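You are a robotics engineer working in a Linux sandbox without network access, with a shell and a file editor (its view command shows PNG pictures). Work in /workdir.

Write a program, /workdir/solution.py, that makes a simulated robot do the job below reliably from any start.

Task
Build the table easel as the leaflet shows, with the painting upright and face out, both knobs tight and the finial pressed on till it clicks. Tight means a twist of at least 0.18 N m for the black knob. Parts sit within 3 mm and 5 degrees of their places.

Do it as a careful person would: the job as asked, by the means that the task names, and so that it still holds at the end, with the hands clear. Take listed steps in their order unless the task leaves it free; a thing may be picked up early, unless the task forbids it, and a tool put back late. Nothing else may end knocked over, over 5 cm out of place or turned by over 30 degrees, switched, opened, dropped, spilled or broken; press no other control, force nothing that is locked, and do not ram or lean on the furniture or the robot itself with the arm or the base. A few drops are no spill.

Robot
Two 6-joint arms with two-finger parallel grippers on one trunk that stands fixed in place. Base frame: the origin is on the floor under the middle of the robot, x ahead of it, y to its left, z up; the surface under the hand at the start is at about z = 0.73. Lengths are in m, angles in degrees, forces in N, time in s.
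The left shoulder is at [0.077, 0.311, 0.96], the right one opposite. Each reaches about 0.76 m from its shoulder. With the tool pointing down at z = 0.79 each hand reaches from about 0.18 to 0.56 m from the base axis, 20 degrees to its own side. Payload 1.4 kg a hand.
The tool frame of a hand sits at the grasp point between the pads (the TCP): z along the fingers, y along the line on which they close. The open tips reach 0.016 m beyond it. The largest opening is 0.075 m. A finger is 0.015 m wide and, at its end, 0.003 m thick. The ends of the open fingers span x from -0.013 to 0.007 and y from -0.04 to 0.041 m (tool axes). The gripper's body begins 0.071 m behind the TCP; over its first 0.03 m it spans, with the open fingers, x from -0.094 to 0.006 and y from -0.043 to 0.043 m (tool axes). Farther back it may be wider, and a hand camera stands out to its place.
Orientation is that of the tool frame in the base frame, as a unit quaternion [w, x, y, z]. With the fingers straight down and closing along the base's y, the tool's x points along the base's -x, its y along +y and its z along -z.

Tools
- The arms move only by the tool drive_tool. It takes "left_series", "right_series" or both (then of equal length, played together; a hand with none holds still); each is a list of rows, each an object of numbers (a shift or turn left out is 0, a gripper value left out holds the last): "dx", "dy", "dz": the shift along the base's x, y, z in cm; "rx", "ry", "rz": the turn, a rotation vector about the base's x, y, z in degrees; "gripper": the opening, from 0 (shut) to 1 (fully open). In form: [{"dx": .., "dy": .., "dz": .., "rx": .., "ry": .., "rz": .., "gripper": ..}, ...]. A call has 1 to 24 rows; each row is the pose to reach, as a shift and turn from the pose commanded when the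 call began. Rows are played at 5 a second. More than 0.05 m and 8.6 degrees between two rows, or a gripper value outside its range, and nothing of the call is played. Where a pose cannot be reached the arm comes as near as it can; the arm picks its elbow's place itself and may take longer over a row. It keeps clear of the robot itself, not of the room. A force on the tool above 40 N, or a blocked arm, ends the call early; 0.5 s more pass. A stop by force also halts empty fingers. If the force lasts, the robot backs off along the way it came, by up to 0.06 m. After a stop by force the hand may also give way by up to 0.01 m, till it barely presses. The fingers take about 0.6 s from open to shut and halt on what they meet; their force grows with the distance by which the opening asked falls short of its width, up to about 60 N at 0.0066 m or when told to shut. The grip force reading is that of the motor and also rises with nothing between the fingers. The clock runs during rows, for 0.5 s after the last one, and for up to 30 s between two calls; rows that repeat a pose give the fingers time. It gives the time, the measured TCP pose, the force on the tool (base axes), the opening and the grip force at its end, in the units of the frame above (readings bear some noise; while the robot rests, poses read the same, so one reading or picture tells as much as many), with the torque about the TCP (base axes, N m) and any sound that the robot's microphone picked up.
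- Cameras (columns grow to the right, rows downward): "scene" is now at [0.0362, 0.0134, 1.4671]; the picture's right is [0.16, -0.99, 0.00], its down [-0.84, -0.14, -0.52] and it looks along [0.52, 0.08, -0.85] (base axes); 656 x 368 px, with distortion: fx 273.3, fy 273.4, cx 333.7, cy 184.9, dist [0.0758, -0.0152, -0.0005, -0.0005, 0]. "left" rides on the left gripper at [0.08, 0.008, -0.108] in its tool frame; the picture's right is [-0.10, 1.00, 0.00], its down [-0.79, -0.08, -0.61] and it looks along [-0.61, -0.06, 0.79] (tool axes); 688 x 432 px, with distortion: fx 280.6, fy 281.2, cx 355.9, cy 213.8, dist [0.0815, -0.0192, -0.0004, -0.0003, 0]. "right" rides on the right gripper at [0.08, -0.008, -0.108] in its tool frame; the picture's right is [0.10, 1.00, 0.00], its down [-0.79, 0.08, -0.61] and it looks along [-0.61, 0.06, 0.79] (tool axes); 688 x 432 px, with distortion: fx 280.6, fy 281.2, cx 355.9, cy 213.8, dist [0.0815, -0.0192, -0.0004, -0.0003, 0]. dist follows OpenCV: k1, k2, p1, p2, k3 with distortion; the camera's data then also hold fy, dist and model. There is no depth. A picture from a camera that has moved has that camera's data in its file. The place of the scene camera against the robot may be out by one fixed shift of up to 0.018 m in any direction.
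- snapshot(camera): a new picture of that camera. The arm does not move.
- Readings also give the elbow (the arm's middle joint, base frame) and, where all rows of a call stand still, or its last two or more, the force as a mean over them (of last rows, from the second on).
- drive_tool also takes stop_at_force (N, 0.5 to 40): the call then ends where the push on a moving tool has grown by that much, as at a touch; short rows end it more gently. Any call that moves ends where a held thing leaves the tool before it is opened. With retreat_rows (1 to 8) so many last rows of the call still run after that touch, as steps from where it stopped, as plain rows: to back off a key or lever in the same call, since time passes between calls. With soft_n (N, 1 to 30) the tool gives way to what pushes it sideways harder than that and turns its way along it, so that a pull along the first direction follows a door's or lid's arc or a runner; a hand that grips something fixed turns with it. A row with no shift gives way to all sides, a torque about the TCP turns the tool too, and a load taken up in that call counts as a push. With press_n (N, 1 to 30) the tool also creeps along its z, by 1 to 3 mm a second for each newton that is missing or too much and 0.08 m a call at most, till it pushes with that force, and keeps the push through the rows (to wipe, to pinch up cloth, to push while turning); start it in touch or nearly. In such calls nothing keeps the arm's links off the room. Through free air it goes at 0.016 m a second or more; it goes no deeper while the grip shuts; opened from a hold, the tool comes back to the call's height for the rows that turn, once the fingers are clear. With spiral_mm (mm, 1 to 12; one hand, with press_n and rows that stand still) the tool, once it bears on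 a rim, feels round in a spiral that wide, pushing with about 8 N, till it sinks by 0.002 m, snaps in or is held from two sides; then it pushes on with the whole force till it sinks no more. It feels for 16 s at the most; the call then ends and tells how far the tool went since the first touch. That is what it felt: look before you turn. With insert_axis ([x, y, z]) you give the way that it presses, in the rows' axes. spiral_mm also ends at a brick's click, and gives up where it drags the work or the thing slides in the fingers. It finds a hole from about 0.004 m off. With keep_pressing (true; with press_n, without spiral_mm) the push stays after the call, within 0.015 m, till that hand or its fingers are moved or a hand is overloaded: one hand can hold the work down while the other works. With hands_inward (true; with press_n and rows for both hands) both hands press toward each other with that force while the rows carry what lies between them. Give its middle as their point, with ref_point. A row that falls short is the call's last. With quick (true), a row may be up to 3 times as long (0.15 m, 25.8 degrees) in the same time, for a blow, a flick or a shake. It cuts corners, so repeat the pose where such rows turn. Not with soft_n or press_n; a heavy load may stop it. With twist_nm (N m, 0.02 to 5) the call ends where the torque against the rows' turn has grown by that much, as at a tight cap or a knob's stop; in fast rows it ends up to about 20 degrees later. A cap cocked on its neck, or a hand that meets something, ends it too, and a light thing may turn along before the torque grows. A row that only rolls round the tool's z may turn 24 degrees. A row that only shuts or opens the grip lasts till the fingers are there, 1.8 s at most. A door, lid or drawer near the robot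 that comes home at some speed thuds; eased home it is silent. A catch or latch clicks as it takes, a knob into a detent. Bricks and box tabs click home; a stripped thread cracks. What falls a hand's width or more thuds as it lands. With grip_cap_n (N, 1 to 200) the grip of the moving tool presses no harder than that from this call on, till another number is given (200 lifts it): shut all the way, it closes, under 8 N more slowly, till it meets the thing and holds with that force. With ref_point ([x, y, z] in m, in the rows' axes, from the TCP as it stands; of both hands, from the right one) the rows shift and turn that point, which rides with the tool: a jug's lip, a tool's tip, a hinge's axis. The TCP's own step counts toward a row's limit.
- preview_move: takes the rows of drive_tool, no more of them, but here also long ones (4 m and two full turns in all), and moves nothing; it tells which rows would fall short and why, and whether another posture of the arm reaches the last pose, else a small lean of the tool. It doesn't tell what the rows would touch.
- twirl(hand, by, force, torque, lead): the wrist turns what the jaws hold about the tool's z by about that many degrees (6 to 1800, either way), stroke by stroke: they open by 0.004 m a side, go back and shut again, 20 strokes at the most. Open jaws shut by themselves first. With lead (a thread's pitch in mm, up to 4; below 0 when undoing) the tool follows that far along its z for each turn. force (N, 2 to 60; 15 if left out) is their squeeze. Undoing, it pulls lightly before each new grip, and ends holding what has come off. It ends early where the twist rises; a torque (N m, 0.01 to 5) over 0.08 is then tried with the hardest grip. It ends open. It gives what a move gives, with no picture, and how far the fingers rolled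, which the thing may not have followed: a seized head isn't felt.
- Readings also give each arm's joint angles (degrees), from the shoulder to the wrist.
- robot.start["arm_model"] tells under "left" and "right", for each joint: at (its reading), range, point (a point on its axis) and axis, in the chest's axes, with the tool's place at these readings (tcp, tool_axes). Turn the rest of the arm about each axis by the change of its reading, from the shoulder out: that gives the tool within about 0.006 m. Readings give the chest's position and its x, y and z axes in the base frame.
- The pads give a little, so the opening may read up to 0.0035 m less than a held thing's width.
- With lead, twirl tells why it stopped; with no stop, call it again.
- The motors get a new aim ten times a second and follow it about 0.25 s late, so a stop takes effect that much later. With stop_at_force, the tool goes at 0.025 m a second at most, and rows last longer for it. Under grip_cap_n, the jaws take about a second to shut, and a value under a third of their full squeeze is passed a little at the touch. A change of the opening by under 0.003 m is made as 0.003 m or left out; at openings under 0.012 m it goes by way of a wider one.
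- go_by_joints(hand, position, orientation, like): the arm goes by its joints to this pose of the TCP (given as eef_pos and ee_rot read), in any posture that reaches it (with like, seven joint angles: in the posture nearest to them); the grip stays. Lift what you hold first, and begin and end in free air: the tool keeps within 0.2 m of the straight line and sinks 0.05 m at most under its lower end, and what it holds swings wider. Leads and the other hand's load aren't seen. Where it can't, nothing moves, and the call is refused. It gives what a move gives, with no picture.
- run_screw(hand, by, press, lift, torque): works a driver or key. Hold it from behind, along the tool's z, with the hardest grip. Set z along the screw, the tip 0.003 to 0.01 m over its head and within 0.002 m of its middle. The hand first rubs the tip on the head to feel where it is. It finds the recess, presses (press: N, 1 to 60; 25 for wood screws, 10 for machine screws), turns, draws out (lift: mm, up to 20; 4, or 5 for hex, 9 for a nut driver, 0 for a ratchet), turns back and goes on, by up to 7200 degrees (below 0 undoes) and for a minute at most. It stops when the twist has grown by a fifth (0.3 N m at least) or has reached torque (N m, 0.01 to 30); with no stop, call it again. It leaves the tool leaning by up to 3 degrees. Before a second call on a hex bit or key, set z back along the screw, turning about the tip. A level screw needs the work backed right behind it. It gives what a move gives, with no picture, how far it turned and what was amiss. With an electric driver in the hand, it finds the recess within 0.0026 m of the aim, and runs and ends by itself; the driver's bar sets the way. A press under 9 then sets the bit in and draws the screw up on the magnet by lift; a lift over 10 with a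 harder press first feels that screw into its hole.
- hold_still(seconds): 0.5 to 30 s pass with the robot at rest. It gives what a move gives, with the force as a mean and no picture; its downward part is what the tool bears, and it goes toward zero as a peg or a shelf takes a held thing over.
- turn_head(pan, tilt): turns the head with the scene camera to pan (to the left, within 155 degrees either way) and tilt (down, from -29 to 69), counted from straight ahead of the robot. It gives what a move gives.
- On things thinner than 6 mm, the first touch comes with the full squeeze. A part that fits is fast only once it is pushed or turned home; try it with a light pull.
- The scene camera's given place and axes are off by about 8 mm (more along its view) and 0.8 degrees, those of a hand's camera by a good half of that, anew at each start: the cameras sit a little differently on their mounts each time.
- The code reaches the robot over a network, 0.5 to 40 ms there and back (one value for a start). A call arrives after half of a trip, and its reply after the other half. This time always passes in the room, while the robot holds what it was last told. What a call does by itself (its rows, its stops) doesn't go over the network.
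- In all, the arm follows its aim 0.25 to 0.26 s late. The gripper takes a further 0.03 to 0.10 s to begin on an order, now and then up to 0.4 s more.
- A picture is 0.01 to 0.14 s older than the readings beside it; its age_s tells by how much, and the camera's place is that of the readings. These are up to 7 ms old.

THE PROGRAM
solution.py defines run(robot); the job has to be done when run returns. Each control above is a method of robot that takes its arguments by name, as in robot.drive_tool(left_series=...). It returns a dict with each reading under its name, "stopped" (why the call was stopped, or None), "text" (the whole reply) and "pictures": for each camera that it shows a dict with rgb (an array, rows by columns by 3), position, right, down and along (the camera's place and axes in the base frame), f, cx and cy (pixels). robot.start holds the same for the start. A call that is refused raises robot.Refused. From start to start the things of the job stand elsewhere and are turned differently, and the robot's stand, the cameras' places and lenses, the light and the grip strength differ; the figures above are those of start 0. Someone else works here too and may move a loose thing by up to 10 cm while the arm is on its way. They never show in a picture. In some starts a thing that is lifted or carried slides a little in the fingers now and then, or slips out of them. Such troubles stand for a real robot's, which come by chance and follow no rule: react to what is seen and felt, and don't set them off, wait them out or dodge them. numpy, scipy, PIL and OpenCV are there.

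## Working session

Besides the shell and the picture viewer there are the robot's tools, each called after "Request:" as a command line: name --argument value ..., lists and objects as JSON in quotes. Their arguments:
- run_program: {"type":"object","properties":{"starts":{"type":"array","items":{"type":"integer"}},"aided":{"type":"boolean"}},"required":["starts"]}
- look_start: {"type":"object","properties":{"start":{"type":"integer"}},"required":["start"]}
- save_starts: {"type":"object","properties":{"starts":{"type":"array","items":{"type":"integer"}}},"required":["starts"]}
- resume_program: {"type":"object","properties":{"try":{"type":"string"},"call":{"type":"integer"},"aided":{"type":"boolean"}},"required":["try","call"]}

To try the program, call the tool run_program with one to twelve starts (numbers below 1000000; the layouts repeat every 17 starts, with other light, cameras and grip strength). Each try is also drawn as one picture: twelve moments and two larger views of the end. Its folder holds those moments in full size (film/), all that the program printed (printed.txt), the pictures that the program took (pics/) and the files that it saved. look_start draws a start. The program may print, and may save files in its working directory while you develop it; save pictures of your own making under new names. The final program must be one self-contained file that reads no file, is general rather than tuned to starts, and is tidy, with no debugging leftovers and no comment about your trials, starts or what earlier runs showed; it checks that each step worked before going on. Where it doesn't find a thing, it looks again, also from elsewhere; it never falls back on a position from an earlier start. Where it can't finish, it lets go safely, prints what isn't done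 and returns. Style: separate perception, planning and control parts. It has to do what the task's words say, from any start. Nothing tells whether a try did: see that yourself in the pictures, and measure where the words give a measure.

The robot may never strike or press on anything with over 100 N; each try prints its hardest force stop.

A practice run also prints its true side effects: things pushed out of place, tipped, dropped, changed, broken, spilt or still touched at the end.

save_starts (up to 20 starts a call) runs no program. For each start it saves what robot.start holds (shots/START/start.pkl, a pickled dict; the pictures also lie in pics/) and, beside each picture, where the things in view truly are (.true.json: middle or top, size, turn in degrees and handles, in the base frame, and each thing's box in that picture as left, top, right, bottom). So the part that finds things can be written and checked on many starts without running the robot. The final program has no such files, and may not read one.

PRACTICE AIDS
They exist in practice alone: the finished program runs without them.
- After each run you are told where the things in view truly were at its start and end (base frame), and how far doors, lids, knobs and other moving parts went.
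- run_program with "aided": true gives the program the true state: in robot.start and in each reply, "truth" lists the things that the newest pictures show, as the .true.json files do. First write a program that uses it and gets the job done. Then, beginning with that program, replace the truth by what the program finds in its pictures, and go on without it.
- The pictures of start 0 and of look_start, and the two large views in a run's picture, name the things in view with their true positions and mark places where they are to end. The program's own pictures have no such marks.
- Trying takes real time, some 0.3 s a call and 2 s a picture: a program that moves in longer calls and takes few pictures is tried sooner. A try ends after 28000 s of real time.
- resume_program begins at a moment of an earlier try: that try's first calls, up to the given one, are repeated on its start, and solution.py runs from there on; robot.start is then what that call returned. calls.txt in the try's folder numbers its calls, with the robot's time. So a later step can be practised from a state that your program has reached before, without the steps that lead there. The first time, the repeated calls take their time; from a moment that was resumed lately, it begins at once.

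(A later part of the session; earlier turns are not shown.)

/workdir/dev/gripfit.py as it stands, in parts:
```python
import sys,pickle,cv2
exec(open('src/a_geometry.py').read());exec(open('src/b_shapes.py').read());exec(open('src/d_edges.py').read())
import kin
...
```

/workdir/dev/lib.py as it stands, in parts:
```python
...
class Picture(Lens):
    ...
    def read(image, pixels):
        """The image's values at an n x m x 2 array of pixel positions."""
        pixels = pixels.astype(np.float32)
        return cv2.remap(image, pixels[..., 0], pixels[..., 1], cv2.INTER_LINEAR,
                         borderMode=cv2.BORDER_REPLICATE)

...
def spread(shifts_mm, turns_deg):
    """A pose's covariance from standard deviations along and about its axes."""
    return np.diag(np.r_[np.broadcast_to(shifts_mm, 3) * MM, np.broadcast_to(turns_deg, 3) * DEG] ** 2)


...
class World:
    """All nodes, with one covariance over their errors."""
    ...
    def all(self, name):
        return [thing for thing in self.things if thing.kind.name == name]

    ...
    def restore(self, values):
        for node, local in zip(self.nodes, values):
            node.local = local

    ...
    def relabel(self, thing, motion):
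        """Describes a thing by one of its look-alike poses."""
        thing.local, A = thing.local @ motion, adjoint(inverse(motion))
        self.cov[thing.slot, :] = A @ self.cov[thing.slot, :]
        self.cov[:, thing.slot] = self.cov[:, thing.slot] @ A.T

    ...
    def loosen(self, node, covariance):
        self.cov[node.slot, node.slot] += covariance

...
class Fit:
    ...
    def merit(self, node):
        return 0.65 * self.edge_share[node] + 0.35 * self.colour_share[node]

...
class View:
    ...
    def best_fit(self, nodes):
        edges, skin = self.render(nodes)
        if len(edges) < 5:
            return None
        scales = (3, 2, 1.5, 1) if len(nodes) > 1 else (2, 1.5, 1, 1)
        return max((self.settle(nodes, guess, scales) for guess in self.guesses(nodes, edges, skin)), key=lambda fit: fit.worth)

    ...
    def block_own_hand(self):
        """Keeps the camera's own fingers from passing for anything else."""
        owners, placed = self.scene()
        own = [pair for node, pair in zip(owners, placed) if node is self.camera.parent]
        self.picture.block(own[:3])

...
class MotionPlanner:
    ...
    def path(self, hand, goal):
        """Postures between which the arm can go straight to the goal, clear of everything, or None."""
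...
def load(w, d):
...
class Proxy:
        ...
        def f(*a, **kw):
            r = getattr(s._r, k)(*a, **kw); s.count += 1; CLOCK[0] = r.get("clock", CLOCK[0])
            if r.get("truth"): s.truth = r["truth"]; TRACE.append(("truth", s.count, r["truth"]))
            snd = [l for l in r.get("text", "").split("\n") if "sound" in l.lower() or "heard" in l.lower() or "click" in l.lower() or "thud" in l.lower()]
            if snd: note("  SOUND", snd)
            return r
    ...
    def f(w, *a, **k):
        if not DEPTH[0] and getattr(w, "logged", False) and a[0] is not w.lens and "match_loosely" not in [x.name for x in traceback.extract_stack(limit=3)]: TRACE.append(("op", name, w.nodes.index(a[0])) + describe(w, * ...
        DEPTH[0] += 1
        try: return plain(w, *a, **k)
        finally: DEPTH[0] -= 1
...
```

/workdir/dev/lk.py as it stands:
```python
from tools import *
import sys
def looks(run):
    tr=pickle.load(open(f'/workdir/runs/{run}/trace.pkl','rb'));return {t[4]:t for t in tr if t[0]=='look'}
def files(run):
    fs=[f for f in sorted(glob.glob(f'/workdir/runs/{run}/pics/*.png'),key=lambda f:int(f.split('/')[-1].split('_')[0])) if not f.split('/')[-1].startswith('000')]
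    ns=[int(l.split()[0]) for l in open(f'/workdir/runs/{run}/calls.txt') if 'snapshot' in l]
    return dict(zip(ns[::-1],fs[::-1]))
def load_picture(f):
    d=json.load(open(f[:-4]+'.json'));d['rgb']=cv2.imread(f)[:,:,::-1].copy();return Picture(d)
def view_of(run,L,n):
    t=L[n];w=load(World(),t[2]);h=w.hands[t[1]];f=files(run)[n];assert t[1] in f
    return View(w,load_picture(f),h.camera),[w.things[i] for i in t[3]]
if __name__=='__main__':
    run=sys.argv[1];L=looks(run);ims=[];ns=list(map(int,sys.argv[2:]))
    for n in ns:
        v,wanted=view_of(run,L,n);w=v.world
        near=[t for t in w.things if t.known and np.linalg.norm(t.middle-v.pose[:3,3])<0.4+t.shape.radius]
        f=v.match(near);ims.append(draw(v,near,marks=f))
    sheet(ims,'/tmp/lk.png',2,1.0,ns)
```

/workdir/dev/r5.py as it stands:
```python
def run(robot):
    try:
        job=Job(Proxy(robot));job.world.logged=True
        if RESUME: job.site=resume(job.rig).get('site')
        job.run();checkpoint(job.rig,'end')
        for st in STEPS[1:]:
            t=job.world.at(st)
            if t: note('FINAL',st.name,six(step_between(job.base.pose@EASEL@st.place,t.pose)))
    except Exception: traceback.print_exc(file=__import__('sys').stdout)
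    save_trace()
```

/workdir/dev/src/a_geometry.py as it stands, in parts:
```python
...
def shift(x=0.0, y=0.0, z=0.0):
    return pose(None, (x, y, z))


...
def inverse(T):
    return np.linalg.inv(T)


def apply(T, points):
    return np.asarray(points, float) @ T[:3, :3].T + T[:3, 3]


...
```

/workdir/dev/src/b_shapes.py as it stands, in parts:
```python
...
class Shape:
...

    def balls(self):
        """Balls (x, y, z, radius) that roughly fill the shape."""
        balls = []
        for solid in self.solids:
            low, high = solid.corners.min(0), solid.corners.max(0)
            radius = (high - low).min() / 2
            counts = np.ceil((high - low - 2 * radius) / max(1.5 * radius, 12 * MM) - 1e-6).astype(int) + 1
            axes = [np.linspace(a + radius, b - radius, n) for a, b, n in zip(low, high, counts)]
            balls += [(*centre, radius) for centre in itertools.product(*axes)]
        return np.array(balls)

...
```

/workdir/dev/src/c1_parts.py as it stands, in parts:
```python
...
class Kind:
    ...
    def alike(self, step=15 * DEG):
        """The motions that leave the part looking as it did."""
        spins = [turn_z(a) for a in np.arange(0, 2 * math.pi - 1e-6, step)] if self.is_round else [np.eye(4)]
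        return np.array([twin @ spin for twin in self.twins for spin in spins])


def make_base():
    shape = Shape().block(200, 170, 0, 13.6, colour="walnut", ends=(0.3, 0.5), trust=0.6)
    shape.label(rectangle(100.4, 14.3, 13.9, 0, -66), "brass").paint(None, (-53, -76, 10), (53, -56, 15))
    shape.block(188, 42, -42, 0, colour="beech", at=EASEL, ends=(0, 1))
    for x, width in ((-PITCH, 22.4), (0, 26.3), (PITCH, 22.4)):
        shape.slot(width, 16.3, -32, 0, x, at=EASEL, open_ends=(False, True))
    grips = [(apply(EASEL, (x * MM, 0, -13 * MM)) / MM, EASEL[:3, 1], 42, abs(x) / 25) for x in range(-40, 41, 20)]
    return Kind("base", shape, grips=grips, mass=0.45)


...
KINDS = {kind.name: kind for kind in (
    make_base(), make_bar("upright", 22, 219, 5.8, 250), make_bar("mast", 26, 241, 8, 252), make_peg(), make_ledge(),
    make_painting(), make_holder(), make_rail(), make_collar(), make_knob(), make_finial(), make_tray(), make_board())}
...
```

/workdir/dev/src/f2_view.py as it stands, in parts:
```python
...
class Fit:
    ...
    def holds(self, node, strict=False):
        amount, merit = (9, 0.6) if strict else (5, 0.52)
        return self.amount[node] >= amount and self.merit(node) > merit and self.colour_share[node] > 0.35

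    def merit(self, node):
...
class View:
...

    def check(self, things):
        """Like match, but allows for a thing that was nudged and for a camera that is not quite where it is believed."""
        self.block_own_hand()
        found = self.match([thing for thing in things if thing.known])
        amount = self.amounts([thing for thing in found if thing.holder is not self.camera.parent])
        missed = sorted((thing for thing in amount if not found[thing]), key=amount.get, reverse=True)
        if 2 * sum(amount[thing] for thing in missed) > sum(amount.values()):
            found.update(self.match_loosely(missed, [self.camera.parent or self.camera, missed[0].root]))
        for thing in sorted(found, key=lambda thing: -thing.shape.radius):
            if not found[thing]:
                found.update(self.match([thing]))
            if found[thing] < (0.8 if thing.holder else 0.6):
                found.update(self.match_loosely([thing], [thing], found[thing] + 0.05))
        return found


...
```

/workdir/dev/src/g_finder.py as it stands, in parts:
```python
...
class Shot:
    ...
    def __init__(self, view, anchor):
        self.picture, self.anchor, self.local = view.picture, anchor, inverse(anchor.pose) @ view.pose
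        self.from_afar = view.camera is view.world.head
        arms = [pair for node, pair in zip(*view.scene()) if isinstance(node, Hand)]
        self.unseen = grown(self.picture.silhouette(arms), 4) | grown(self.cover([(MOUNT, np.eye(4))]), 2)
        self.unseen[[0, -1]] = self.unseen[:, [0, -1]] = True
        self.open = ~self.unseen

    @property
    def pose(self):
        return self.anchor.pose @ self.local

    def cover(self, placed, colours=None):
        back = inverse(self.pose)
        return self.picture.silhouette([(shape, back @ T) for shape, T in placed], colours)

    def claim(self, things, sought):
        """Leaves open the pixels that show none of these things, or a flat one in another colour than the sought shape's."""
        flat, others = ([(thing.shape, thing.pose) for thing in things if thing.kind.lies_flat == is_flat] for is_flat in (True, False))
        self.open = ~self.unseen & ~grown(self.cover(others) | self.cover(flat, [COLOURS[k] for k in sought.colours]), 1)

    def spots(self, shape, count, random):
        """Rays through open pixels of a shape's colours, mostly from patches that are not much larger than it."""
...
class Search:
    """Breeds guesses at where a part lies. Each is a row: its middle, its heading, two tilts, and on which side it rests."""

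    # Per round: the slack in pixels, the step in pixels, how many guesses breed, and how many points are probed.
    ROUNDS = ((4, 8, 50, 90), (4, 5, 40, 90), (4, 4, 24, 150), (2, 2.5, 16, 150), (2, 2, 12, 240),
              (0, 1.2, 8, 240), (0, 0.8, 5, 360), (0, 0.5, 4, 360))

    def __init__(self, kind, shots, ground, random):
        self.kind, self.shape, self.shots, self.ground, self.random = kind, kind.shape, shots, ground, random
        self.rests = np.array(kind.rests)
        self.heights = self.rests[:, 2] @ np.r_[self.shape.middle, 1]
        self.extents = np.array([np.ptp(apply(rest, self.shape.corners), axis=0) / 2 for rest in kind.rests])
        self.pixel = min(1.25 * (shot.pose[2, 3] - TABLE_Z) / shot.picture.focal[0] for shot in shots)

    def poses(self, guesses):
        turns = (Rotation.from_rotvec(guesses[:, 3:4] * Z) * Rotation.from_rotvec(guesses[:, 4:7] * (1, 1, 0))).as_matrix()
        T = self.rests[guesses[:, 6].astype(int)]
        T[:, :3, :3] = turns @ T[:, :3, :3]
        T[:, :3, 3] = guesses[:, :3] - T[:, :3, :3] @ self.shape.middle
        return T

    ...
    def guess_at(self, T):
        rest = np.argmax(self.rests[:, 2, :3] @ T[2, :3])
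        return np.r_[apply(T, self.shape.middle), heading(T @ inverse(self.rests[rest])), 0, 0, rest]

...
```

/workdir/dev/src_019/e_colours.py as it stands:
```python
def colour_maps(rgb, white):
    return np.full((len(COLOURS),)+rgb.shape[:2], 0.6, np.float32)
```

View /tmp/a.png

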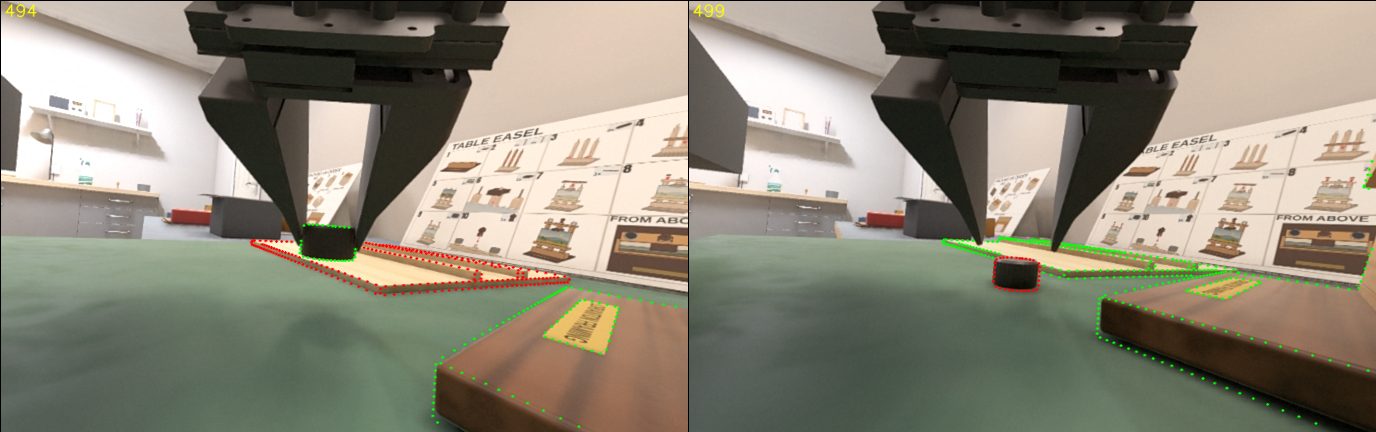

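View /tmp/b.png

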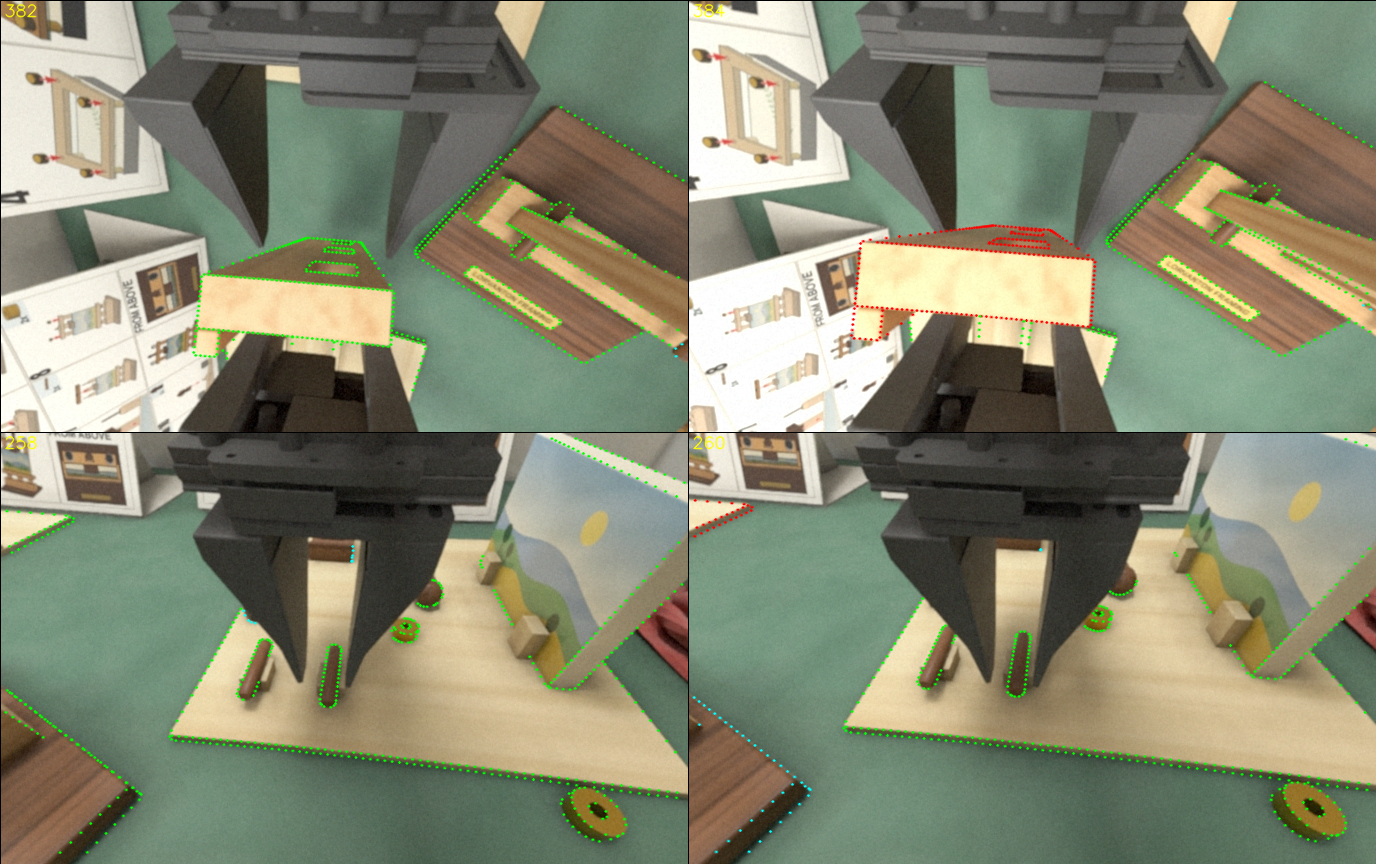

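```bash
cd /workdir/dev; cat > /tmp/t1.py <<'E'
import sys; sys.path.insert(0,'/workdir/dev')
from lk import *
for run,n in (('026_start0',499),('026_start2',384)):
    L=looks(run);v,w=view_of(run,L,n);v.block_own_hand();f=v.best_fit(w);t=w[0]
    print(t.kind.name,f.amount[t],f.edge_share[t],f.colour_share[t],f.merit(t))
E
python /tmp/t1.py; cat src/e_colours.py; sed -n 1,140p src/d_edges.py
```

```text
knob 19.379207368401985 0.9378578071179522 0.2778996344300432 0.7068724466771841
ledge 89.77814450361241 0.8544089203289682 0.16078431372549018 0.6116403080177509
# ======================================================================
# Perception, part 2: colours
# ======================================================================

# Per colour, in the logarithms of (brightness, red / green, green / blue): the mean, and the lower triangle of its spread.
PALETTE = {
    "beech": ((4.77, 0.30, 0.45), (0.38, -0.05, 0.04, -0.065, 0.026, 0.035)),
    "birch": ((5.15, 0.14, 0.30), (0.28, -0.025, 0.028, -0.03, 0.014, 0.027)),
    "walnut": ((4.15, 0.37, 0.39), (0.31, -0.022, 0.05, -0.07, 0.043, 0.055)),
    "brass": ((4.45, 0.28, 1.05), (0.42, -0.03, 0.1, -0.14, 0.07, 0.17)),
    "black": ((3.85, 0.08, 0.15), (0.33, -0.03, 0.055, -0.06, 0.075, 0.066)),
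    "canvas": ((4.95, 0.08, 0.18), (0.33, -0.017, 0.03, -0.042, 0.024, 0.035)),
    "sky": ((5.06, -0.08, 0.01), (0.25, 0.023, 0.045, 0.0, 0.04, 0.025)),
    "field": ((4.56, 0.09, 0.79), (0.25, 0.04, 0.2, 0.0, 0.23, 0.1)),
    "green top": ((4.45, -0.23, 0.21), (0.35, 0.0, 0.04, 0.0, 0.0, 0.04)),
    "blue top": ((4.8, -0.115, -0.07), (0.3, 0.0, 0.035, 0.0, 0.02, 0.03))}
TABLE_SHADE = np.array([4.6, -0.235, 0.215])


def shades(rgb):
    """A picture in the palette's terms, balanced so that the green table looks as it usually does."""
    red, green, blue = np.log(cv2.GaussianBlur(rgb.astype(np.float32), (0, 0), 0.8) + 8).transpose(2, 0, 1)
    shade = np.array([(red + green + blue) / 3, red - green, green - blue])
    table = shade[:, (shade[0] > 3.6) & (shade[1] < -0.11) & (shade[2] > 0.05) & (shade[2] < 0.4)]
    if table.shape[1] > 2500:
        shade -= ((np.median(table, 1) - TABLE_SHADE) * (0.6, 1, 1)).astype(np.float32)[:, None, None]
    return shade


def colour_maps(rgb):
    """For each colour, how well (0 to 255) each pixel may be of it."""
    shade, likely = shades(rgb).reshape(3, -1), []
    for mean, triangle in (PALETTE[colour] for colour in COLOURS):
        root = np.zeros((3, 3), np.float32)
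        root[np.tril_indices(3)] = triangle
        off = np.linalg.inv(root) @ (shade - np.float32(mean)[:, None])
        likely.append(1 / np.square(np.square(1 + np.einsum("in,in->n", off, off) / 5)))
    likely = np.array(likely).reshape(-1, *rgb.shape[:2])
    return np.minimum(330 * likely / (likely + 0.3 * likely.max(0) + 0.008), 255).astype(np.uint8)
# ======================================================================
# Perception, part 1: pictures, and where a model's edges lie in them
# ======================================================================

class Lens:
    """How a camera maps points, given in its own axes, to pixels."""

    def __init__(self, data):
        self.height, self.width = np.shape(data["rgb"])[:2]
        self.focal = np.array([data["f"], data.get("fy", data["f"])], float)
        self.centre = np.array([data["cx"], data["cy"]], float)
        self.dist = np.array(data.get("dist", np.zeros(5)), float)

    def project(self, points):
        depth = np.maximum(points[..., 2], 1e-3)
        x, y = points[..., 0] / depth, points[..., 1] / depth
        k1, k2, p1, p2 = self.dist[:4].tolist()
        r2 = np.minimum(x * x + y * y, 3.0)
        gain = 1 + r2 * (k1 + k2 * r2)
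        u = x * gain + 2 * p1 * x * y + p2 * (r2 + 2 * x * x)
        v = y * gain + 2 * p2 * x * y + p1 * (r2 + 2 * y * y)
        return np.stack([u, v], -1) * self.focal.astype(u.dtype) + self.centre.astype(u.dtype)

    def pixel_slopes(self, points):
        """How the pixels of the points change as the points move: n x 2 x 3."""
        here = self.project(points)
        return np.stack([(self.project(points + 1e-6 * e) - here) / 1e-6 for e in np.eye(3)], -1)

    def rays(self, pixels):
        lens = np.array([[self.focal[0], 0, self.centre[0]], [0, self.focal[1], self.centre[1]], [0, 0, 1]])
        flat = cv2.undistortPoints(np.asarray(pixels, float).reshape(-1, 1, 2), lens, self.dist)[:, 0]
        return unit(np.c_[flat, np.ones(len(flat))])

    def inside(self, pixels, margin=4):
        return ((pixels[..., 0] > margin) & (pixels[..., 0] < self.width - 1 - margin)
                & (pixels[..., 1] > margin) & (pixels[..., 1] < self.height - 1 - margin))

    def index_of(self, pixels):
        """The place of each pixel in a flattened map; those outside go to the border."""
        column = np.clip(pixels[..., 0] + 0.5, 0, self.width - 1).astype(np.int32)
        return np.clip(pixels[..., 1] + 0.5, 0, self.height - 1).astype(np.int32) * self.width + column

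    def silhouette(self, placed, colours=None):
        """The pixels that some (shape, pose) pairs cover, or their pieces of some colours."""
        mask = np.zeros((self.height, self.width), np.uint8)
        for shape, T in placed:
            for solid in shape.solids:
                corners = apply(T, solid.corners)
                ahead = corners[corners[:, 2] > 0.02]
                between = (ahead[:, None] + np.linspace(0, 1, 7)[:, None, None, None] * (corners - ahead[:, None])).reshape(-1, 3)
                pixels = self.project(between[between[:, 2] > 0.02])
                if len(pixels) and (colours is None or solid.colour in colours):
                    cv2.fillConvexPoly(mask, cv2.convexHull(pixels.round().astype(np.int32)), 1)
        return mask > 0


class Picture(Lens):
    def __init__(self, data):
        super().__init__(data)
        self.rgb = np.asarray(data["rgb"])
        axes = Rotation.from_matrix(np.c_[data["right"], data["down"], data["along"]])
        self.stated_pose = pose(axes.as_matrix(), data["position"])
        self.blocked = np.zeros((self.height, self.width), bool)
        self._evidence = {}

    @staticmethod
    def read(image, pixels):
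        """The image's values at an n x m x 2 array of pixel positions."""
        pixels = pixels.astype(np.float32)
        return cv2.remap(image, pixels[..., 0], pixels[..., 1], cv2.INTER_LINEAR,
                         borderMode=cv2.BORDER_REPLICATE)

    def slopes(self):
        """Relative changes of brightness and hue per pixel, along columns and rows."""
        light = cv2.GaussianBlur((self.rgb.astype(np.float32) / 255) ** EDGE_GAMMA, (0, 0), 0.6)
        colour = cv2.transform(light, np.array([[0.33, 0.5, 0.17], [0.9, -0.9, 0], [0.3, 0.3, -0.6]]))
        level = cv2.GaussianBlur(colour[..., 0], (0, 0), 4.0)[..., None] + 0.2 ** EDGE_GAMMA
        return [cv2.Scharr(colour, cv2.CV_32F, *d) / (32 * EDGE_GAMMA * level) for d in ((1, 0), (0, 1))]

    def edge_maps(self):
        """For each of some directions, how clearly (0 to 255) an edge with that normal crosses each pixel."""
        dx, dy = self.slopes
        xx, xy, yy = (cv2.GaussianBlur(np.einsum("ijk,ijk->ij", a, b), (0, 0), 0.7) for a, b in ((dx, dx), (dx, dy), (dy, dy)))
        maps = []
        for k in range(DIRECTIONS):
            c, s = math.cos(k * math.pi / DIRECTIONS), math.sin(k * math.pi / DIRECTIONS)
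            across = np.maximum(c * c * xx + 2 * c * s * xy + s * s * yy, 0)
            strength = np.maximum(np.sqrt(across) - 1.3 * np.sqrt(np.maximum(xx + yy - across, 0)), 0)
            maps.append((255 * strength / (strength + 0.04)).astype(np.uint8))
        return maps

    def evidence(self, slack):
        """The edge maps, spread by `slack` pixels, and under them the colour maps: one array."""
        if slack not in self._evidence:
            size = 2 * slack + 1
            edges = [cv2.blur(cv2.dilate(m, np.ones((size, size))), (size, size)) if slack else m for m in self.edge_maps]
            maps = np.array(edges + [cv2.blur(m, (size, size)) for m in self.colour_maps])
            maps[:, [0, -1]] = maps[:, :, [0, -1]] = UNSEEN_EVIDENCE
            maps[:, self.blocked] = UNSEEN_EVIDENCE
            self._evidence[slack] = maps
        return self._evidence[slack]

    def evidence_at(self, index, layer, slack):
        return self.evidence(slack).ravel().take(layer * (self.height * self.width) + index) * np.float32(1 / 255)

    def colour_agreement(self, skin):
        return self.colour_maps.reshape(len(COLOURS), -1)[skin.colour, self.index_of(skin.pixel)] / 255

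    def block(self, placed):
        self.blocked = grown(self.silhouette(placed), 2)
        self._evidence = {}

    def colour_maps(self):
        return colour_maps(self.rgb)


EDGE_GAMMA = 1.5
PROFILE_STEP = 0.5
DIRECTIONS = 8
UNSEEN_EVIDENCE = 51


def grown(mask, steps):
    return cv2.dilate(mask.astype(np.uint8), np.ones((2 * steps + 1,) * 2)) > 0


def direction_of(normal):
    return np.round(np.arctan2(normal[..., 1], normal[..., 0]) / math.pi * DIRECTIONS).astype(int) % DIRECTIONS


class Samples:
    """Points on the edges or the skin of some shapes, as parallel arrays."""

    def __init__(self, **columns):
        self.__dict__.update(columns)

    def __len__(self):
```

```bash
cd /workdir/dev; cp -r src /tmp/src_026; python - <<'E'
import re
def sub(f,a,b,n=1):
    s=open('src/'+f).read(); assert s.count(a)>=1,(f,a); assert n==0 or s.count(a)==n,(f,a,s.count(a)); open('src/'+f,'w').write(s.replace(a,b))
sub('f2_view.py','''        amount, merit = (9, 0.6) if strict else (5, 0.52)
        return self.amount[node] >= amount and self.merit(node) > merit and self.colour_share[node] > 0.35
''','''        """Whether the picture shows the node there. Clear edges make up for colours lost in glare."""
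        amount, merit = (9, 0.6) if strict else (5, 0.52)
        glares = self.amount[node] > 12 and self.edge_share[node] > 0.78
        return self.amount[node] >= amount and self.merit(node) > merit and (glares or self.colour_share[node] > 0.35)
''')
sub('f2_view.py','''    def check(self, things):
''','''    def merits_at(self, thing, motions, covariance):
        """How well the picture shows a thing after each of some motions in its own axes, give or take a covariance."""
        world, merits = self.world, []
        values, before = world.values(), world.cov
        for motion in motions:
            world.cov = before.copy()
            world.relabel(thing, motion)
            world.loosen(thing, covariance)
            fit = self.best_fit([thing])
            merits.append(fit.merit(thing) if fit and fit.holds(thing) else 0.0)
            world.restore(values)
        world.cov = before
        return np.array(merits)

    def check(self, things):
''')
sub('b_shapes.py','''    def balls(self):
''','''    @property
    def heart(self):
        """The middle of the coloured skin, without metal tips."""
        return (self.skin.min(0) + self.skin.max(0)) / 2

    def balls(self):
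''')
sub('c1_parts.py','''        return np.array([twin @ spin for twin in self.twins for spin in spins])
''','''        return np.array([twin @ spin for twin in self.twins for spin in spins])

    @functools.cached_property
    def ways_round(self):
        """The motions, beginning with none, that leave the part's outline much the same, though not its details."""
        size, heart, ways = np.ptp(self.shape.skin, axis=0), shift(*self.shape.heart), [np.eye(4)]
        for R in Rotation.create_group("O").as_matrix():
            is_new = np.abs(np.array(ways)[:, None, :3, :3] @ self.alike()[:, :3, :3] - R).max((2, 3)).min() > 0.1
            if is_new and np.all(np.abs(R) @ size > 0.7 * size) and not self.lies_flat:
                ways.append(heart @ pose(R) @ inverse(heart))
        return np.array(ways)
''')
sub('g_finder.py','''        self.heights = self.rests[:, 2] @ np.r_[self.shape.middle, 1]
''','''        self.heart = self.shape.heart
        self.heights = self.rests[:, 2] @ np.r_[self.heart, 1]
''')
sub('g_finder.py','T[:, :3, :3] @ self.shape.middle\n        return T','T[:, :3, :3] @ self.heart\n        return T')
sub('g_finder.py','np.r_[apply(T, self.shape.middle), heading','np.r_[apply(T, self.heart), heading')
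sub('g_finder.py','Each is a row: its middle,','Each is a row: its heart,')
E
python build.py r5.py; cat > /tmp/t2.py <<'E'
import sys; sys.path.insert(0,'/workdir/dev')
from lk import *
for k in KINDS.values(): print(k.name,len(k.ways_round),(k.shape.heart*1e3).round(1),end='; ')
print()
for run in sys.argv[1:]:
    L=looks(run)
    for n,t in L.items():
        if len(t[3])!=1: continue
        w=load(World(),t[2]); th=w.things[t[3][0]]
        if th.place or len(th.kind.ways_round)<2: continue
        v,(th,)=view_of(run,L,n); w=v.world
        f=v.check([x for x in w.things if x is th or x.known and np.linalg.norm(x.middle-v.pose[:3,3])<0.4+x.shape.radius])
        t0=time.time();m=v.merits_at(th,th.kind.ways_round,spread(1.5,1))
        print(run,n,th.kind.name,'held' if th.holder is v.camera.parent else 'other' if th.holder else 'lies',m.round(2),'%.2f'%(m[1:].max()-m[0]),'%.1fs'%(time.time()-t0))
E
python /tmp/t2.py 026_start1 026_start2 2>&1 | cut -c1-150
```

```text
3373 lines
base 1 [ 0.   0.  25.5]; upright 4 [  0.    0.  109.5]; mast 2 [  0.    0.  120.5]; peg 1 [ 0.  0. -0.]; ledge 4 [ 0.  -8.   6.9]; painting 4 [ 0. -0.
026_start1 60 mast lies [0.94 0.94] -0.00 0.1s
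026_start1 62 mast lies [0.9 0.9] -0.01 0.1s
026_start1 67 mast held [0.84 0.88] 0.03 0.1s
026_start1 92 upright lies [0.94 0.82 0.65 0.71] -0.12 0.2s
026_start1 94 upright lies [0.92 0.79 0.67 0.67] -0.13 0.2s
026_start1 99 upright held [0.84 0.77 0.65 0.64] -0.08 0.2s
026_start1 120 upright lies [0.94 0.81 0.59 0.67] -0.13 0.1s
026_start1 122 upright lies [0.91 0.8  0.62 0.65] -0.11 0.2s
026_start1 127 upright held [0.8  0.75 0.63 0.58] -0.05 0.2s
026_start1 153 upright lies [0.82 0.9  0.71 0.64] 0.08 0.2s
026_start1 155 upright lies [0.81 0.9  0.68 0.61] 0.09 0.2s
026_start1 160 upright held [0.75 0.83 0.53 0.56] 0.08 0.2s
026_start1 163 upright held [0.77 0.85 0.   0.  ] 0.08 0.1s
026_start1 165 upright other [0.   0.87 0.54 0.64] 0.87 0.1s
026_start1 168 upright held [0.76 0.84 0.57 0.61] 0.08 0.2s
026_start1 170 upright other [0.69 0.89 0.   0.58] 0.20 0.2s
026_start1 173 upright held [0.75 0.84 0.   0.  ] 0.09 0.2s
026_start1 175 upright other [0.54 0.81 0.52 0.59] 0.28 0.1s
026_start1 177 upright other [0.67 0.77 0.   0.63] 0.09 0.1s
026_start1 183 upright held [0.   0.64 0.   0.  ] 0.64 0.2s
026_start2 62 mast lies [0.94 0.86] -0.08 0.1s
026_start2 64 mast lies [0.89 0.74] -0.15 0.1s
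026_start2 93 mast lies [0.91 0.68] -0.23 0.1s
026_start2 95 mast lies [0.87 0.69] -0.19 0.1s
026_start2 100 mast held [0.92 0.64] -0.28 0.1s
026_start2 123 mast lies [0.92 0.75] -0.17 0.1s
026_start2 125 mast lies [0.88 0.71] -0.18 0.1s
026_start2 132 mast held [0.86 0.62] -0.25 0.1s
026_start2 135 mast held [0.89 0.61] -0.28 0.1s
026_start2 137 mast other [0.88 0.65] -0.24 0.1s
026_start2 139 mast other [0.89 0.7 ] -0.19 0.1s
026_start2 145 mast held [0.7  0.68] -0.02 0.1s
026_start2 169 upright lies [0.92 0.85 0.62 0.65] -0.07 0.2s
026_start2 171 upright lies [0.9  0.84 0.55 0.63] -0.06 0.1s
026_start2 176 upright held [0.87 0.77 0.54 0.  ] -0.10 0.2s
026_start2 178 upright held [0.89 0.78 0.63 0.55] -0.11 0.2s
026_start2 180 upright other [0.78 0.62 0.53 0.63] -0.16 0.2s
026_start2 182 upright other [0.75 0.61 0.   0.  ] -0.14 0.2s
026_start2 188 upright held [0.75 0.66 0.56 0.54] -0.09 0.2s
026_start2 209 upright lies [0.9  0.65 0.67 0.  ] -0.22 0.2s
026_start2 211 upright lies [0.88 0.62 0.61 0.  ] -0.26 0.2s
026_start2 218 upright held [0.92 0.58 0.56 0.57] -0.33 0.2s
026_start2 220 upright held [0.89 0.59 0.54 0.54] -0.30 0.2s
026_start2 222 upright other [0.89 0.74 0.6  0.61] -0.16 0.2s
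026_start2 224 upright other [0.87 0.73 0.   0.66] -0.15 0.2s
026_start2 232 upright held [0.84 0.72 0.69 0.71] -0.12 0.2s
026_start2 369 ledge lies [0.93 0.7  0.91 0.61] -0.03 0.2s
026_start2 371 ledge lies [0.91 0.66 0.89 0.56] -0.02 0.2s
026_start2 378 ledge held [0.84 0.63 0.82 0.53] -0.02 0.2s
026_start2 380 ledge held [0.88 0.63 0.86 0.55] -0.02 0.2s
026_start2 382 ledge other [0.86 0.66 0.74 0.71] -0.12 0.2s
026_start2 384 ledge other [0.63 0.   0.   0.  ] -0.63 0.2s
026_start2 387 ledge held [0.88 0.64 0.85 0.56] -0.03 0.2s
026_start2 389 ledge other [0.77 0.58 0.64 0.62] -0.13 0.2s
026_start2 391 ledge other [0.87 0.76 0.75 0.78] -0.09 0.2s
026_start2 397 ledge held [0.93 0.85 0.85 0.84] -0.08 0.2s
026_start2 400 ledge held [0.92 0.86 0.85 0.84] -0.06 0.2s
026_start2 402 ledge other [0.87 0.76 0.77 0.79] -0.08 0.2s
026_start2 404 ledge other [0.89 0.78 0.79 0.8 ] -0.09 0.2s
026_start2 410 ledge held [0.88 0.72 0.76 0.78] -0.10 0.1s
026_start2 430 painting lies [0.83 0.83 0.82 0.83] 0.00 0.1s
026_start2 432 painting lies [0.83 0.72 0.68 0.83] 0.00 0.1s
026_start2 437 painting held [0.81 0.82 0.81 0.82] 0.01 0.2s
026_start2 462 holder lies [0.85 0.63 0.82 0.7  0.61 0.6  0.65 0.63] -0.02 0.2s
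026_start2 464 holder lies [0.84 0.69 0.78 0.68 0.59 0.56 0.6  0.63] -0.06 0.3s
026_start2 471 holder held [0.84 0.71 0.65 0.67 0.67 0.69 0.7  0.68] -0.14 0.3s
026_start2 474 holder held [0.87 0.67 0.62 0.62 0.66 0.66 0.71 0.64] -0.16 0.3s
026_start2 476 holder other [0.9  0.77 0.82 0.74 0.75 0.76 0.73 0.62] -0.08 0.2s
026_start2 478 holder other [0.92 0.81 0.85 0.71 0.66 0.74 0.76 0.65] -0.07 0.3s
026_start2 484 holder held [0.89 0.7  0.87 0.62 0.62 0.61 0.69 0.64] -0.03 0.3s
026_start2 624 knob lies [0.95 0.86] -0.09 0.0s
026_start2 626 knob lies [0.94 0.85] -0.09 0.0s
026_start2 631 knob held [0.88 0.83] -0.04 0.1s
026_start2 738 knob lies [0.93 0.85] -0.08 0.0s
026_start2 740 knob lies [0.95 0.78] -0.17 0.0s
026_start2 745 knob held [0.79 0.82] 0.03 0.0s
026_start2 827 finial lies [0.73 0.68] -0.04 0.0s
026_start2 829 finial lies [0.68 0.  ] -0.68 0.0s
026_start2 834 finial held [0.69 0.  ] -0.69 0.0s
```

```bash
cd /workdir; for r in 026_start2 026_start0; do echo $r; grep "look" runs/$r/log.txt | grep -v "bad: \[\]" | sed 's/\] \[(.*/]/' | awk '{printf "%s | ", $0}' | tr -s ' ' | sed "s/look //g; s/bad: //g; s/'//g" | fold -w 200; echo; done; grep -n "stroke\|look\|STOP" runs/026_start4/log.txt | sed -n '/^7[0-9][0-9]:\|^8[0-9][0-9]:/p' | tail -n +1 | sed 's/\] \[(.*/]/' | grep -n "" | sed -n '1,3p' >/dev/null; grep -n "T 0.55" runs/026_start4/log.txt; cat dev/src/j_site.py | sed -n 1,86p
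```

```text
026_start2
 12.4 left #8 3 [tray] [] | 16.4 left #10 1 [tray] [] | 99.0 left #35 8 [tray] | 337.3 out0.76 -> 0.49 | 342.0 out1.84 -> 0.40 | 373.9 left #171 5 [board] | 380.7 left #176 5 [board] | 391.9 right #18
2 4 [tray] | 411.1 out0.70 -> 0.37 | 436.2 left #209 5 [board] | 483.4 right #236 3 [upright] | 483.4 out2.01 -> 0.54 | 490.9 out0.48 -> 0.29 | 504.4 out1.61 -> 0.44 | 529.3 right #260 8 [tray] | 580.
9 right #282 6 [collar] [] | 591.9 right #285 10 [tray] | 608.3 right #296 9 [peg, tray] | 642.9 out0.77 -> 0.58 | 660.0 out1.14 -> 0.51 | 663.5 right #329 6 [tray] | 666.0 right #331 6 [tray] | 697.2
 out2.09 -> 0.89 | 700.9 out0.78 -> 0.62 | 703.3 out1.51 -> 1.41 | 709.8 out1.40 -> 1.40 | 712.1 out1.86 -> 1.86 | 713.9 right #360 8 [tray] | 713.9 out1.66 -> 1.66 | 715.9 out2.04 -> 2.04 | 761.2 rig
ht #384 6 [ledge] | 824.7 out0.78 -> 0.40 | 840.0 left #423 6 [peg] | 843.6 left #426 7 [peg] | 870.8 right #440 6 [upright] | 870.8 out1.49 -> 0.67 | 877.4 left #443 7 [mast, upright, upright] | 877.
4 out3.42 -> 0.83 | 883.1 left #445 6 [mast] | 883.1 out0.64 -> 0.46 | 890.1 right #450 8 [upright] | 892.1 right #453 8 [upright] | 957.8 left #490 3 [holder] | 957.8 out0.78 -> 0.35 | 966.7 left #49
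5 5 [holder] | 1012.5 out0.55 -> 0.38 | 1025.9 right #532 10 [holder, upright] | 1029.9 right #536 10 [upright] | 1057.2 out0.90 -> 0.39 | 1099.4 out1.20 -> 0.71 | 1105.3 out2.34 -> 0.81 | 1109.8 righ
t #582 11 [holder] | 1109.8 out3.52 -> 1.13 | 1116.4 out0.81 -> 0.52 | 1128.3 right #591 11 [holder, upright] | 1128.3 out2.40 -> 0.87 | 1136.8 out0.72 -> 0.54 | 1148.6 right #601 11 [holder, upright,
 painting] | 1148.6 out2.30 -> 0.87 | 1154.4 out0.68 -> 0.46 | 1166.1 right #610 11 [painting] | 1169.3 out2.13 -> 0.60 | 1176.0 right #619 11 [painting] | 1188.8 right #624 5 [tray] | 1197.5 right #6
31 5 [tray] | 1204.8 right #634 11 [upright, ledge] | 1204.8 out2.12 -> 1.15 | 1210.6 out2.47 -> 0.62 | 1217.4 left #639 7 [mast] | 1217.4 out1.14 -> 0.55 | 1226.4 right #644 11 [ledge, upright] | 122
6.4 out2.45 -> 0.94 | 1231.2 out0.75 -> 0.54 | 1236.3 out0.51 -> 0.43 | 1242.1 right #653 12 [mast, ledge, upright, collar] | 1242.1 out3.63 -> 0.71 | 1255.3 out1.64 -> 0.60 | 1261.2 out1.91 -> 1.20 |
 1266.2 out0.82 -> 0.63 | 1337.3 right #687 11 [mast, ledge, upright] | 1380.8 right #700 11 [mast, ledge, holder, upright] | 1433.7 right #714 10 [mast, ledge, holder, upright] | 1497.8 out0.48 -> 0.
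39 | 1529.4 out2.71 -> 0.57 | 1534.5 left #751 9 [upright] | 1534.5 out2.52 -> 0.49 | 1537.0 left #753 7 [mast] | 1537.0 out0.46 -> 0.41 | 1541.2 left #757 7 [mast] | 1549.4 left #761 7 [mast] | 1760.
4 out0.63 -> 0.45 | 1765.0 left #823 11 [upright] | 1794.5 out1.51 -> 0.82 | 1799.1 left #840 12 [finial] | 1799.1 out1.28 -> 0.65 | 1803.3 out1.09 -> 0.41 | 
026_start0
 18.6 left #10 3 [tray] [] | 21.5 left #12 3 [tray] [] | 139.4 out2.45 -> 0.95 | 143.6 right #60 4 [tray] | 143.6 out0.78 -> 0.37 | 151.0 right #63 5 [tray] | 154.7 right #66 5 [tray] | 154.7 out1.29 
-> 0.46 | 169.8 out2.90 -> 2.38 | 182.9 out1.40 -> 1.01 | 199.5 left #87 3 [mast] | 199.5 right #88 7 [tray] | 199.5 out2.77 -> 1.32 | 239.8 out1.44 -> 0.49 | 244.4 right #111 7 [tray] | 248.6 right #
115 7 [tray] | 251.0 right #118 7 [tray] | 253.7 right #121 7 [tray] | 260.0 right #126 7 [tray] | 266.1 right #131 7 [tray] | 272.6 right #138 7 [tray] | 299.8 out1.77 -> 0.47 | 339.7 left #180 13 [b
oard] | 341.7 left #182 11 [board] | 348.3 left #187 12 [peg] | 359.2 out2.97 -> 1.64 | 363.5 out1.27 -> 0.95 | 367.8 out0.76 -> 0.74 | 373.8 out2.09 -> 1.18 | 377.1 right #199 7 [tray] | 377.1 out0.9
7 -> 0.71 | 384.9 out1.25 -> 0.71 | 391.4 out2.48 -> 1.06 | 397.9 right #209 7 [tray] | 397.9 out1.10 -> 0.86 | 405.5 right #212 4 [tray] | 407.2 right #214 4 [tray] | 407.2 out1.15 -> 0.82 | 428.9 le
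ft #224 10 [board] | 431.0 left #226 9 [board] | 437.8 left #231 10 [peg] | 448.2 out2.98 -> 1.19 | 454.9 out0.85 -> 0.71 | 462.5 out0.56 -> 0.52 | 468.8 out0.81 -> 0.77 | 473.3 out0.92 -> 0.70 | 484.
4 out0.92 -> 0.67 | 631.9 out2.76 -> 1.05 | 637.4 out1.50 -> 0.75 | 641.3 left #337 6 [upright] | 641.3 out1.10 -> 0.66 | 702.8 left #374 5 [upright] | 718.2 out0.79 -> 0.79 | 725.7 left #384 7 [mast]
 | 756.1 out0.68 -> 0.40 | 774.1 out1.27 -> 0.52 | 776.7 right #419 10 [peg] | 780.6 right #423 10 [peg] | 807.6 out0.97 -> 0.40 | 815.2 left #443 5 [upright] | 843.9 out0.90 -> 0.36 | 854.0 out2.04 -
> 0.64 | 861.4 left #475 7 [mast] | 865.0 left #479 7 [mast, upright] | 905.0 right #499 4 [knob] | 
625:1154.3   stroke -135 [16.9 24.4 -3.2|3.7 -2.7 3.6] T 0.55 0.0264
# ======================================================================
# Planning, part 4: where to stand the base, so that the short arms reach every step
# ======================================================================

CHANGE_OF_HANDS, CHANGE_OF_GRIP = 3.0, 6.0


class SitePlanner(RoutePlanner):
    def free_sites(self):
        base = self.world.one("base")
        sites = np.array([shift(x, y, TABLE_Z) @ turn_z(yaw) for x in np.arange(0.26, 0.45, 0.02)
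                          for y in np.arange(-0.24, 0.25, 0.03) for yaw in np.arange(0, 360, 12) * DEG])
        rim = np.c_[base.shape.skin[:360:3], np.zeros(120)]
        sites = sites[self.space(without=base).clearance(place_balls(sites, rim), table=False) > 0.02]
        return sites[np.linalg.norm(sites[:, :2, 3], axis=1) < 0.47]

    def fetching_costs(self, kind):
        """For each hand and each grasp, what it would cost to get such a part held that way."""
        grasps, costs = grasps_of(kind), []
        for thing in self.world.all(kind.name):
            direct = np.array([self.rate(hand, kind, grasps, resting(thing.pose, kind), self.space(without=thing)).min(0)
                               for hand in self.world.hands.values()])
            passed = np.where(np.isfinite(direct[::-1].min(1, keepdims=True)) & kind.passable, CHANGE_OF_HANDS, CHANGE_OF_GRIP)
            costs.append(np.minimum(direct, passed))
        return dict(zip(self.world.hands.values(), grasps.cost + np.mean(costs, 0)))

    def reach_costs(self, step, sites, fetching):
        """About what a step would cost at each site, judged by the easel's own parts and the arms' reach."""
        easel, kind, all_grasps = shift(z=TABLE_Z) @ EASEL, step.kind, grasps_of(step.kind)
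        berth = goal_of(step, easel)
        built = Space([(earlier.kind.shape, easel @ earlier.place) for earlier in STEPS[:STEPS.index(step)]])
        tools = berth.pose @ kind.alike()[:, None] @ all_grasps.tool
        gap = np.full(tools.shape[:2], np.inf)
        for (before, after, slack), across in itertools.product(berth.stations, np.unique(all_grasps.width)):
            some = (all_grasps.width == across) & (gap > MM)
            balls = place_balls(before @ tools[some] @ after, hand_balls(across + slack)[::-4])
            gap[some] = np.minimum(gap[some], built.clearance(balls, 0.012))
        tightness = np.where(gap > MM, gap_cost(np.maximum(gap, 0)), np.inf)
        best = np.full(len(sites), np.inf)
        for hand, cost in fetching.items():
            traits = all_grasps.traits
            chosen = np.unique(np.concatenate([
                distinct(traits, -(own + tightness.min(0)), 1.0, 12 if kind.is_round else 50) for own in (cost, all_grasps.cost)]))
            chosen = chosen[np.isfinite(tightness.min(0)[chosen])]
            on_table = (sites @ shift(z=-TABLE_Z))[:, None, None]
            room = np.min([joint_room(hand.rough_joints(on_table @ (before @ tools[:, chosen] @ after)))
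                           for before, after, _ in berth.stations[:3]], 0)
            costs = np.where(room > 6 * DEG, room_cost(room) + tightness[:, chosen], np.inf)
            best = np.minimum(best, (berth.weigh(tools[:, chosen], costs) + cost[chosen]).min((1, 2)))
        return best

    def rehearse(self, site):
        """What the routes of all steps would cost with the base at a site."""
        before, waiting, total = self.world.values(), list(self.world.things), 0.0
        try:
            for step in STEPS:
                goal = goal_of(step, site @ EASEL) if step.hosts else resting(site, step.kind)
                thing, route = self.easiest([thing for thing in waiting if thing.kind is step.kind], goal)
                thing.local = site @ EASEL @ step.place
                waiting.remove(thing)
                total += route.cost
                note("   ", step.name, "%.1f" % route.cost, route.hand.name, route.then)  # DEV
        except Setback as setback:
            note("   ", setback)  # DEV
            total += 100 * len(waiting)
        self.world.restore(before)
        return total

    def site(self):
        """The best pose for the base."""
        sites = self.free_sites()
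        costs = np.zeros(len(sites))
        for name in ("ledge", "knob", "peg", "painting", "finial", "upright", "mast", "holder", "rail", "collar"):
            fetching = self.fetching_costs(KINDS[name])
            for step in (step for step in STEPS if step.kind.name == name):
                costs += np.minimum(np.concatenate([self.reach_costs(step, sites, fetching)]), 30)
                hopeful = np.argsort(costs)[:max(150, len(costs) // 2)]
                sites, costs = sites[hopeful], costs[hopeful]
        traits = np.c_[sites[:, :2, 3] / 0.04, sites[:, :2, 0] / 0.3]
        best = (math.inf, None)
        for count, k in enumerate(distinct(traits, -costs, 1.0, 12)):
            note("  site", sites[k, :2, 3], round(heading(sites[k]) / DEG), "%.1f" % costs[k])  # DEV
            best = min(best, (self.rehearse(sites[k]), sites[k]), key=lambda pair: pair[0])
            if best[0] < costs[k] + 6 or (best[0] < 100 and count >= 3):
                break
        return best[1]
```

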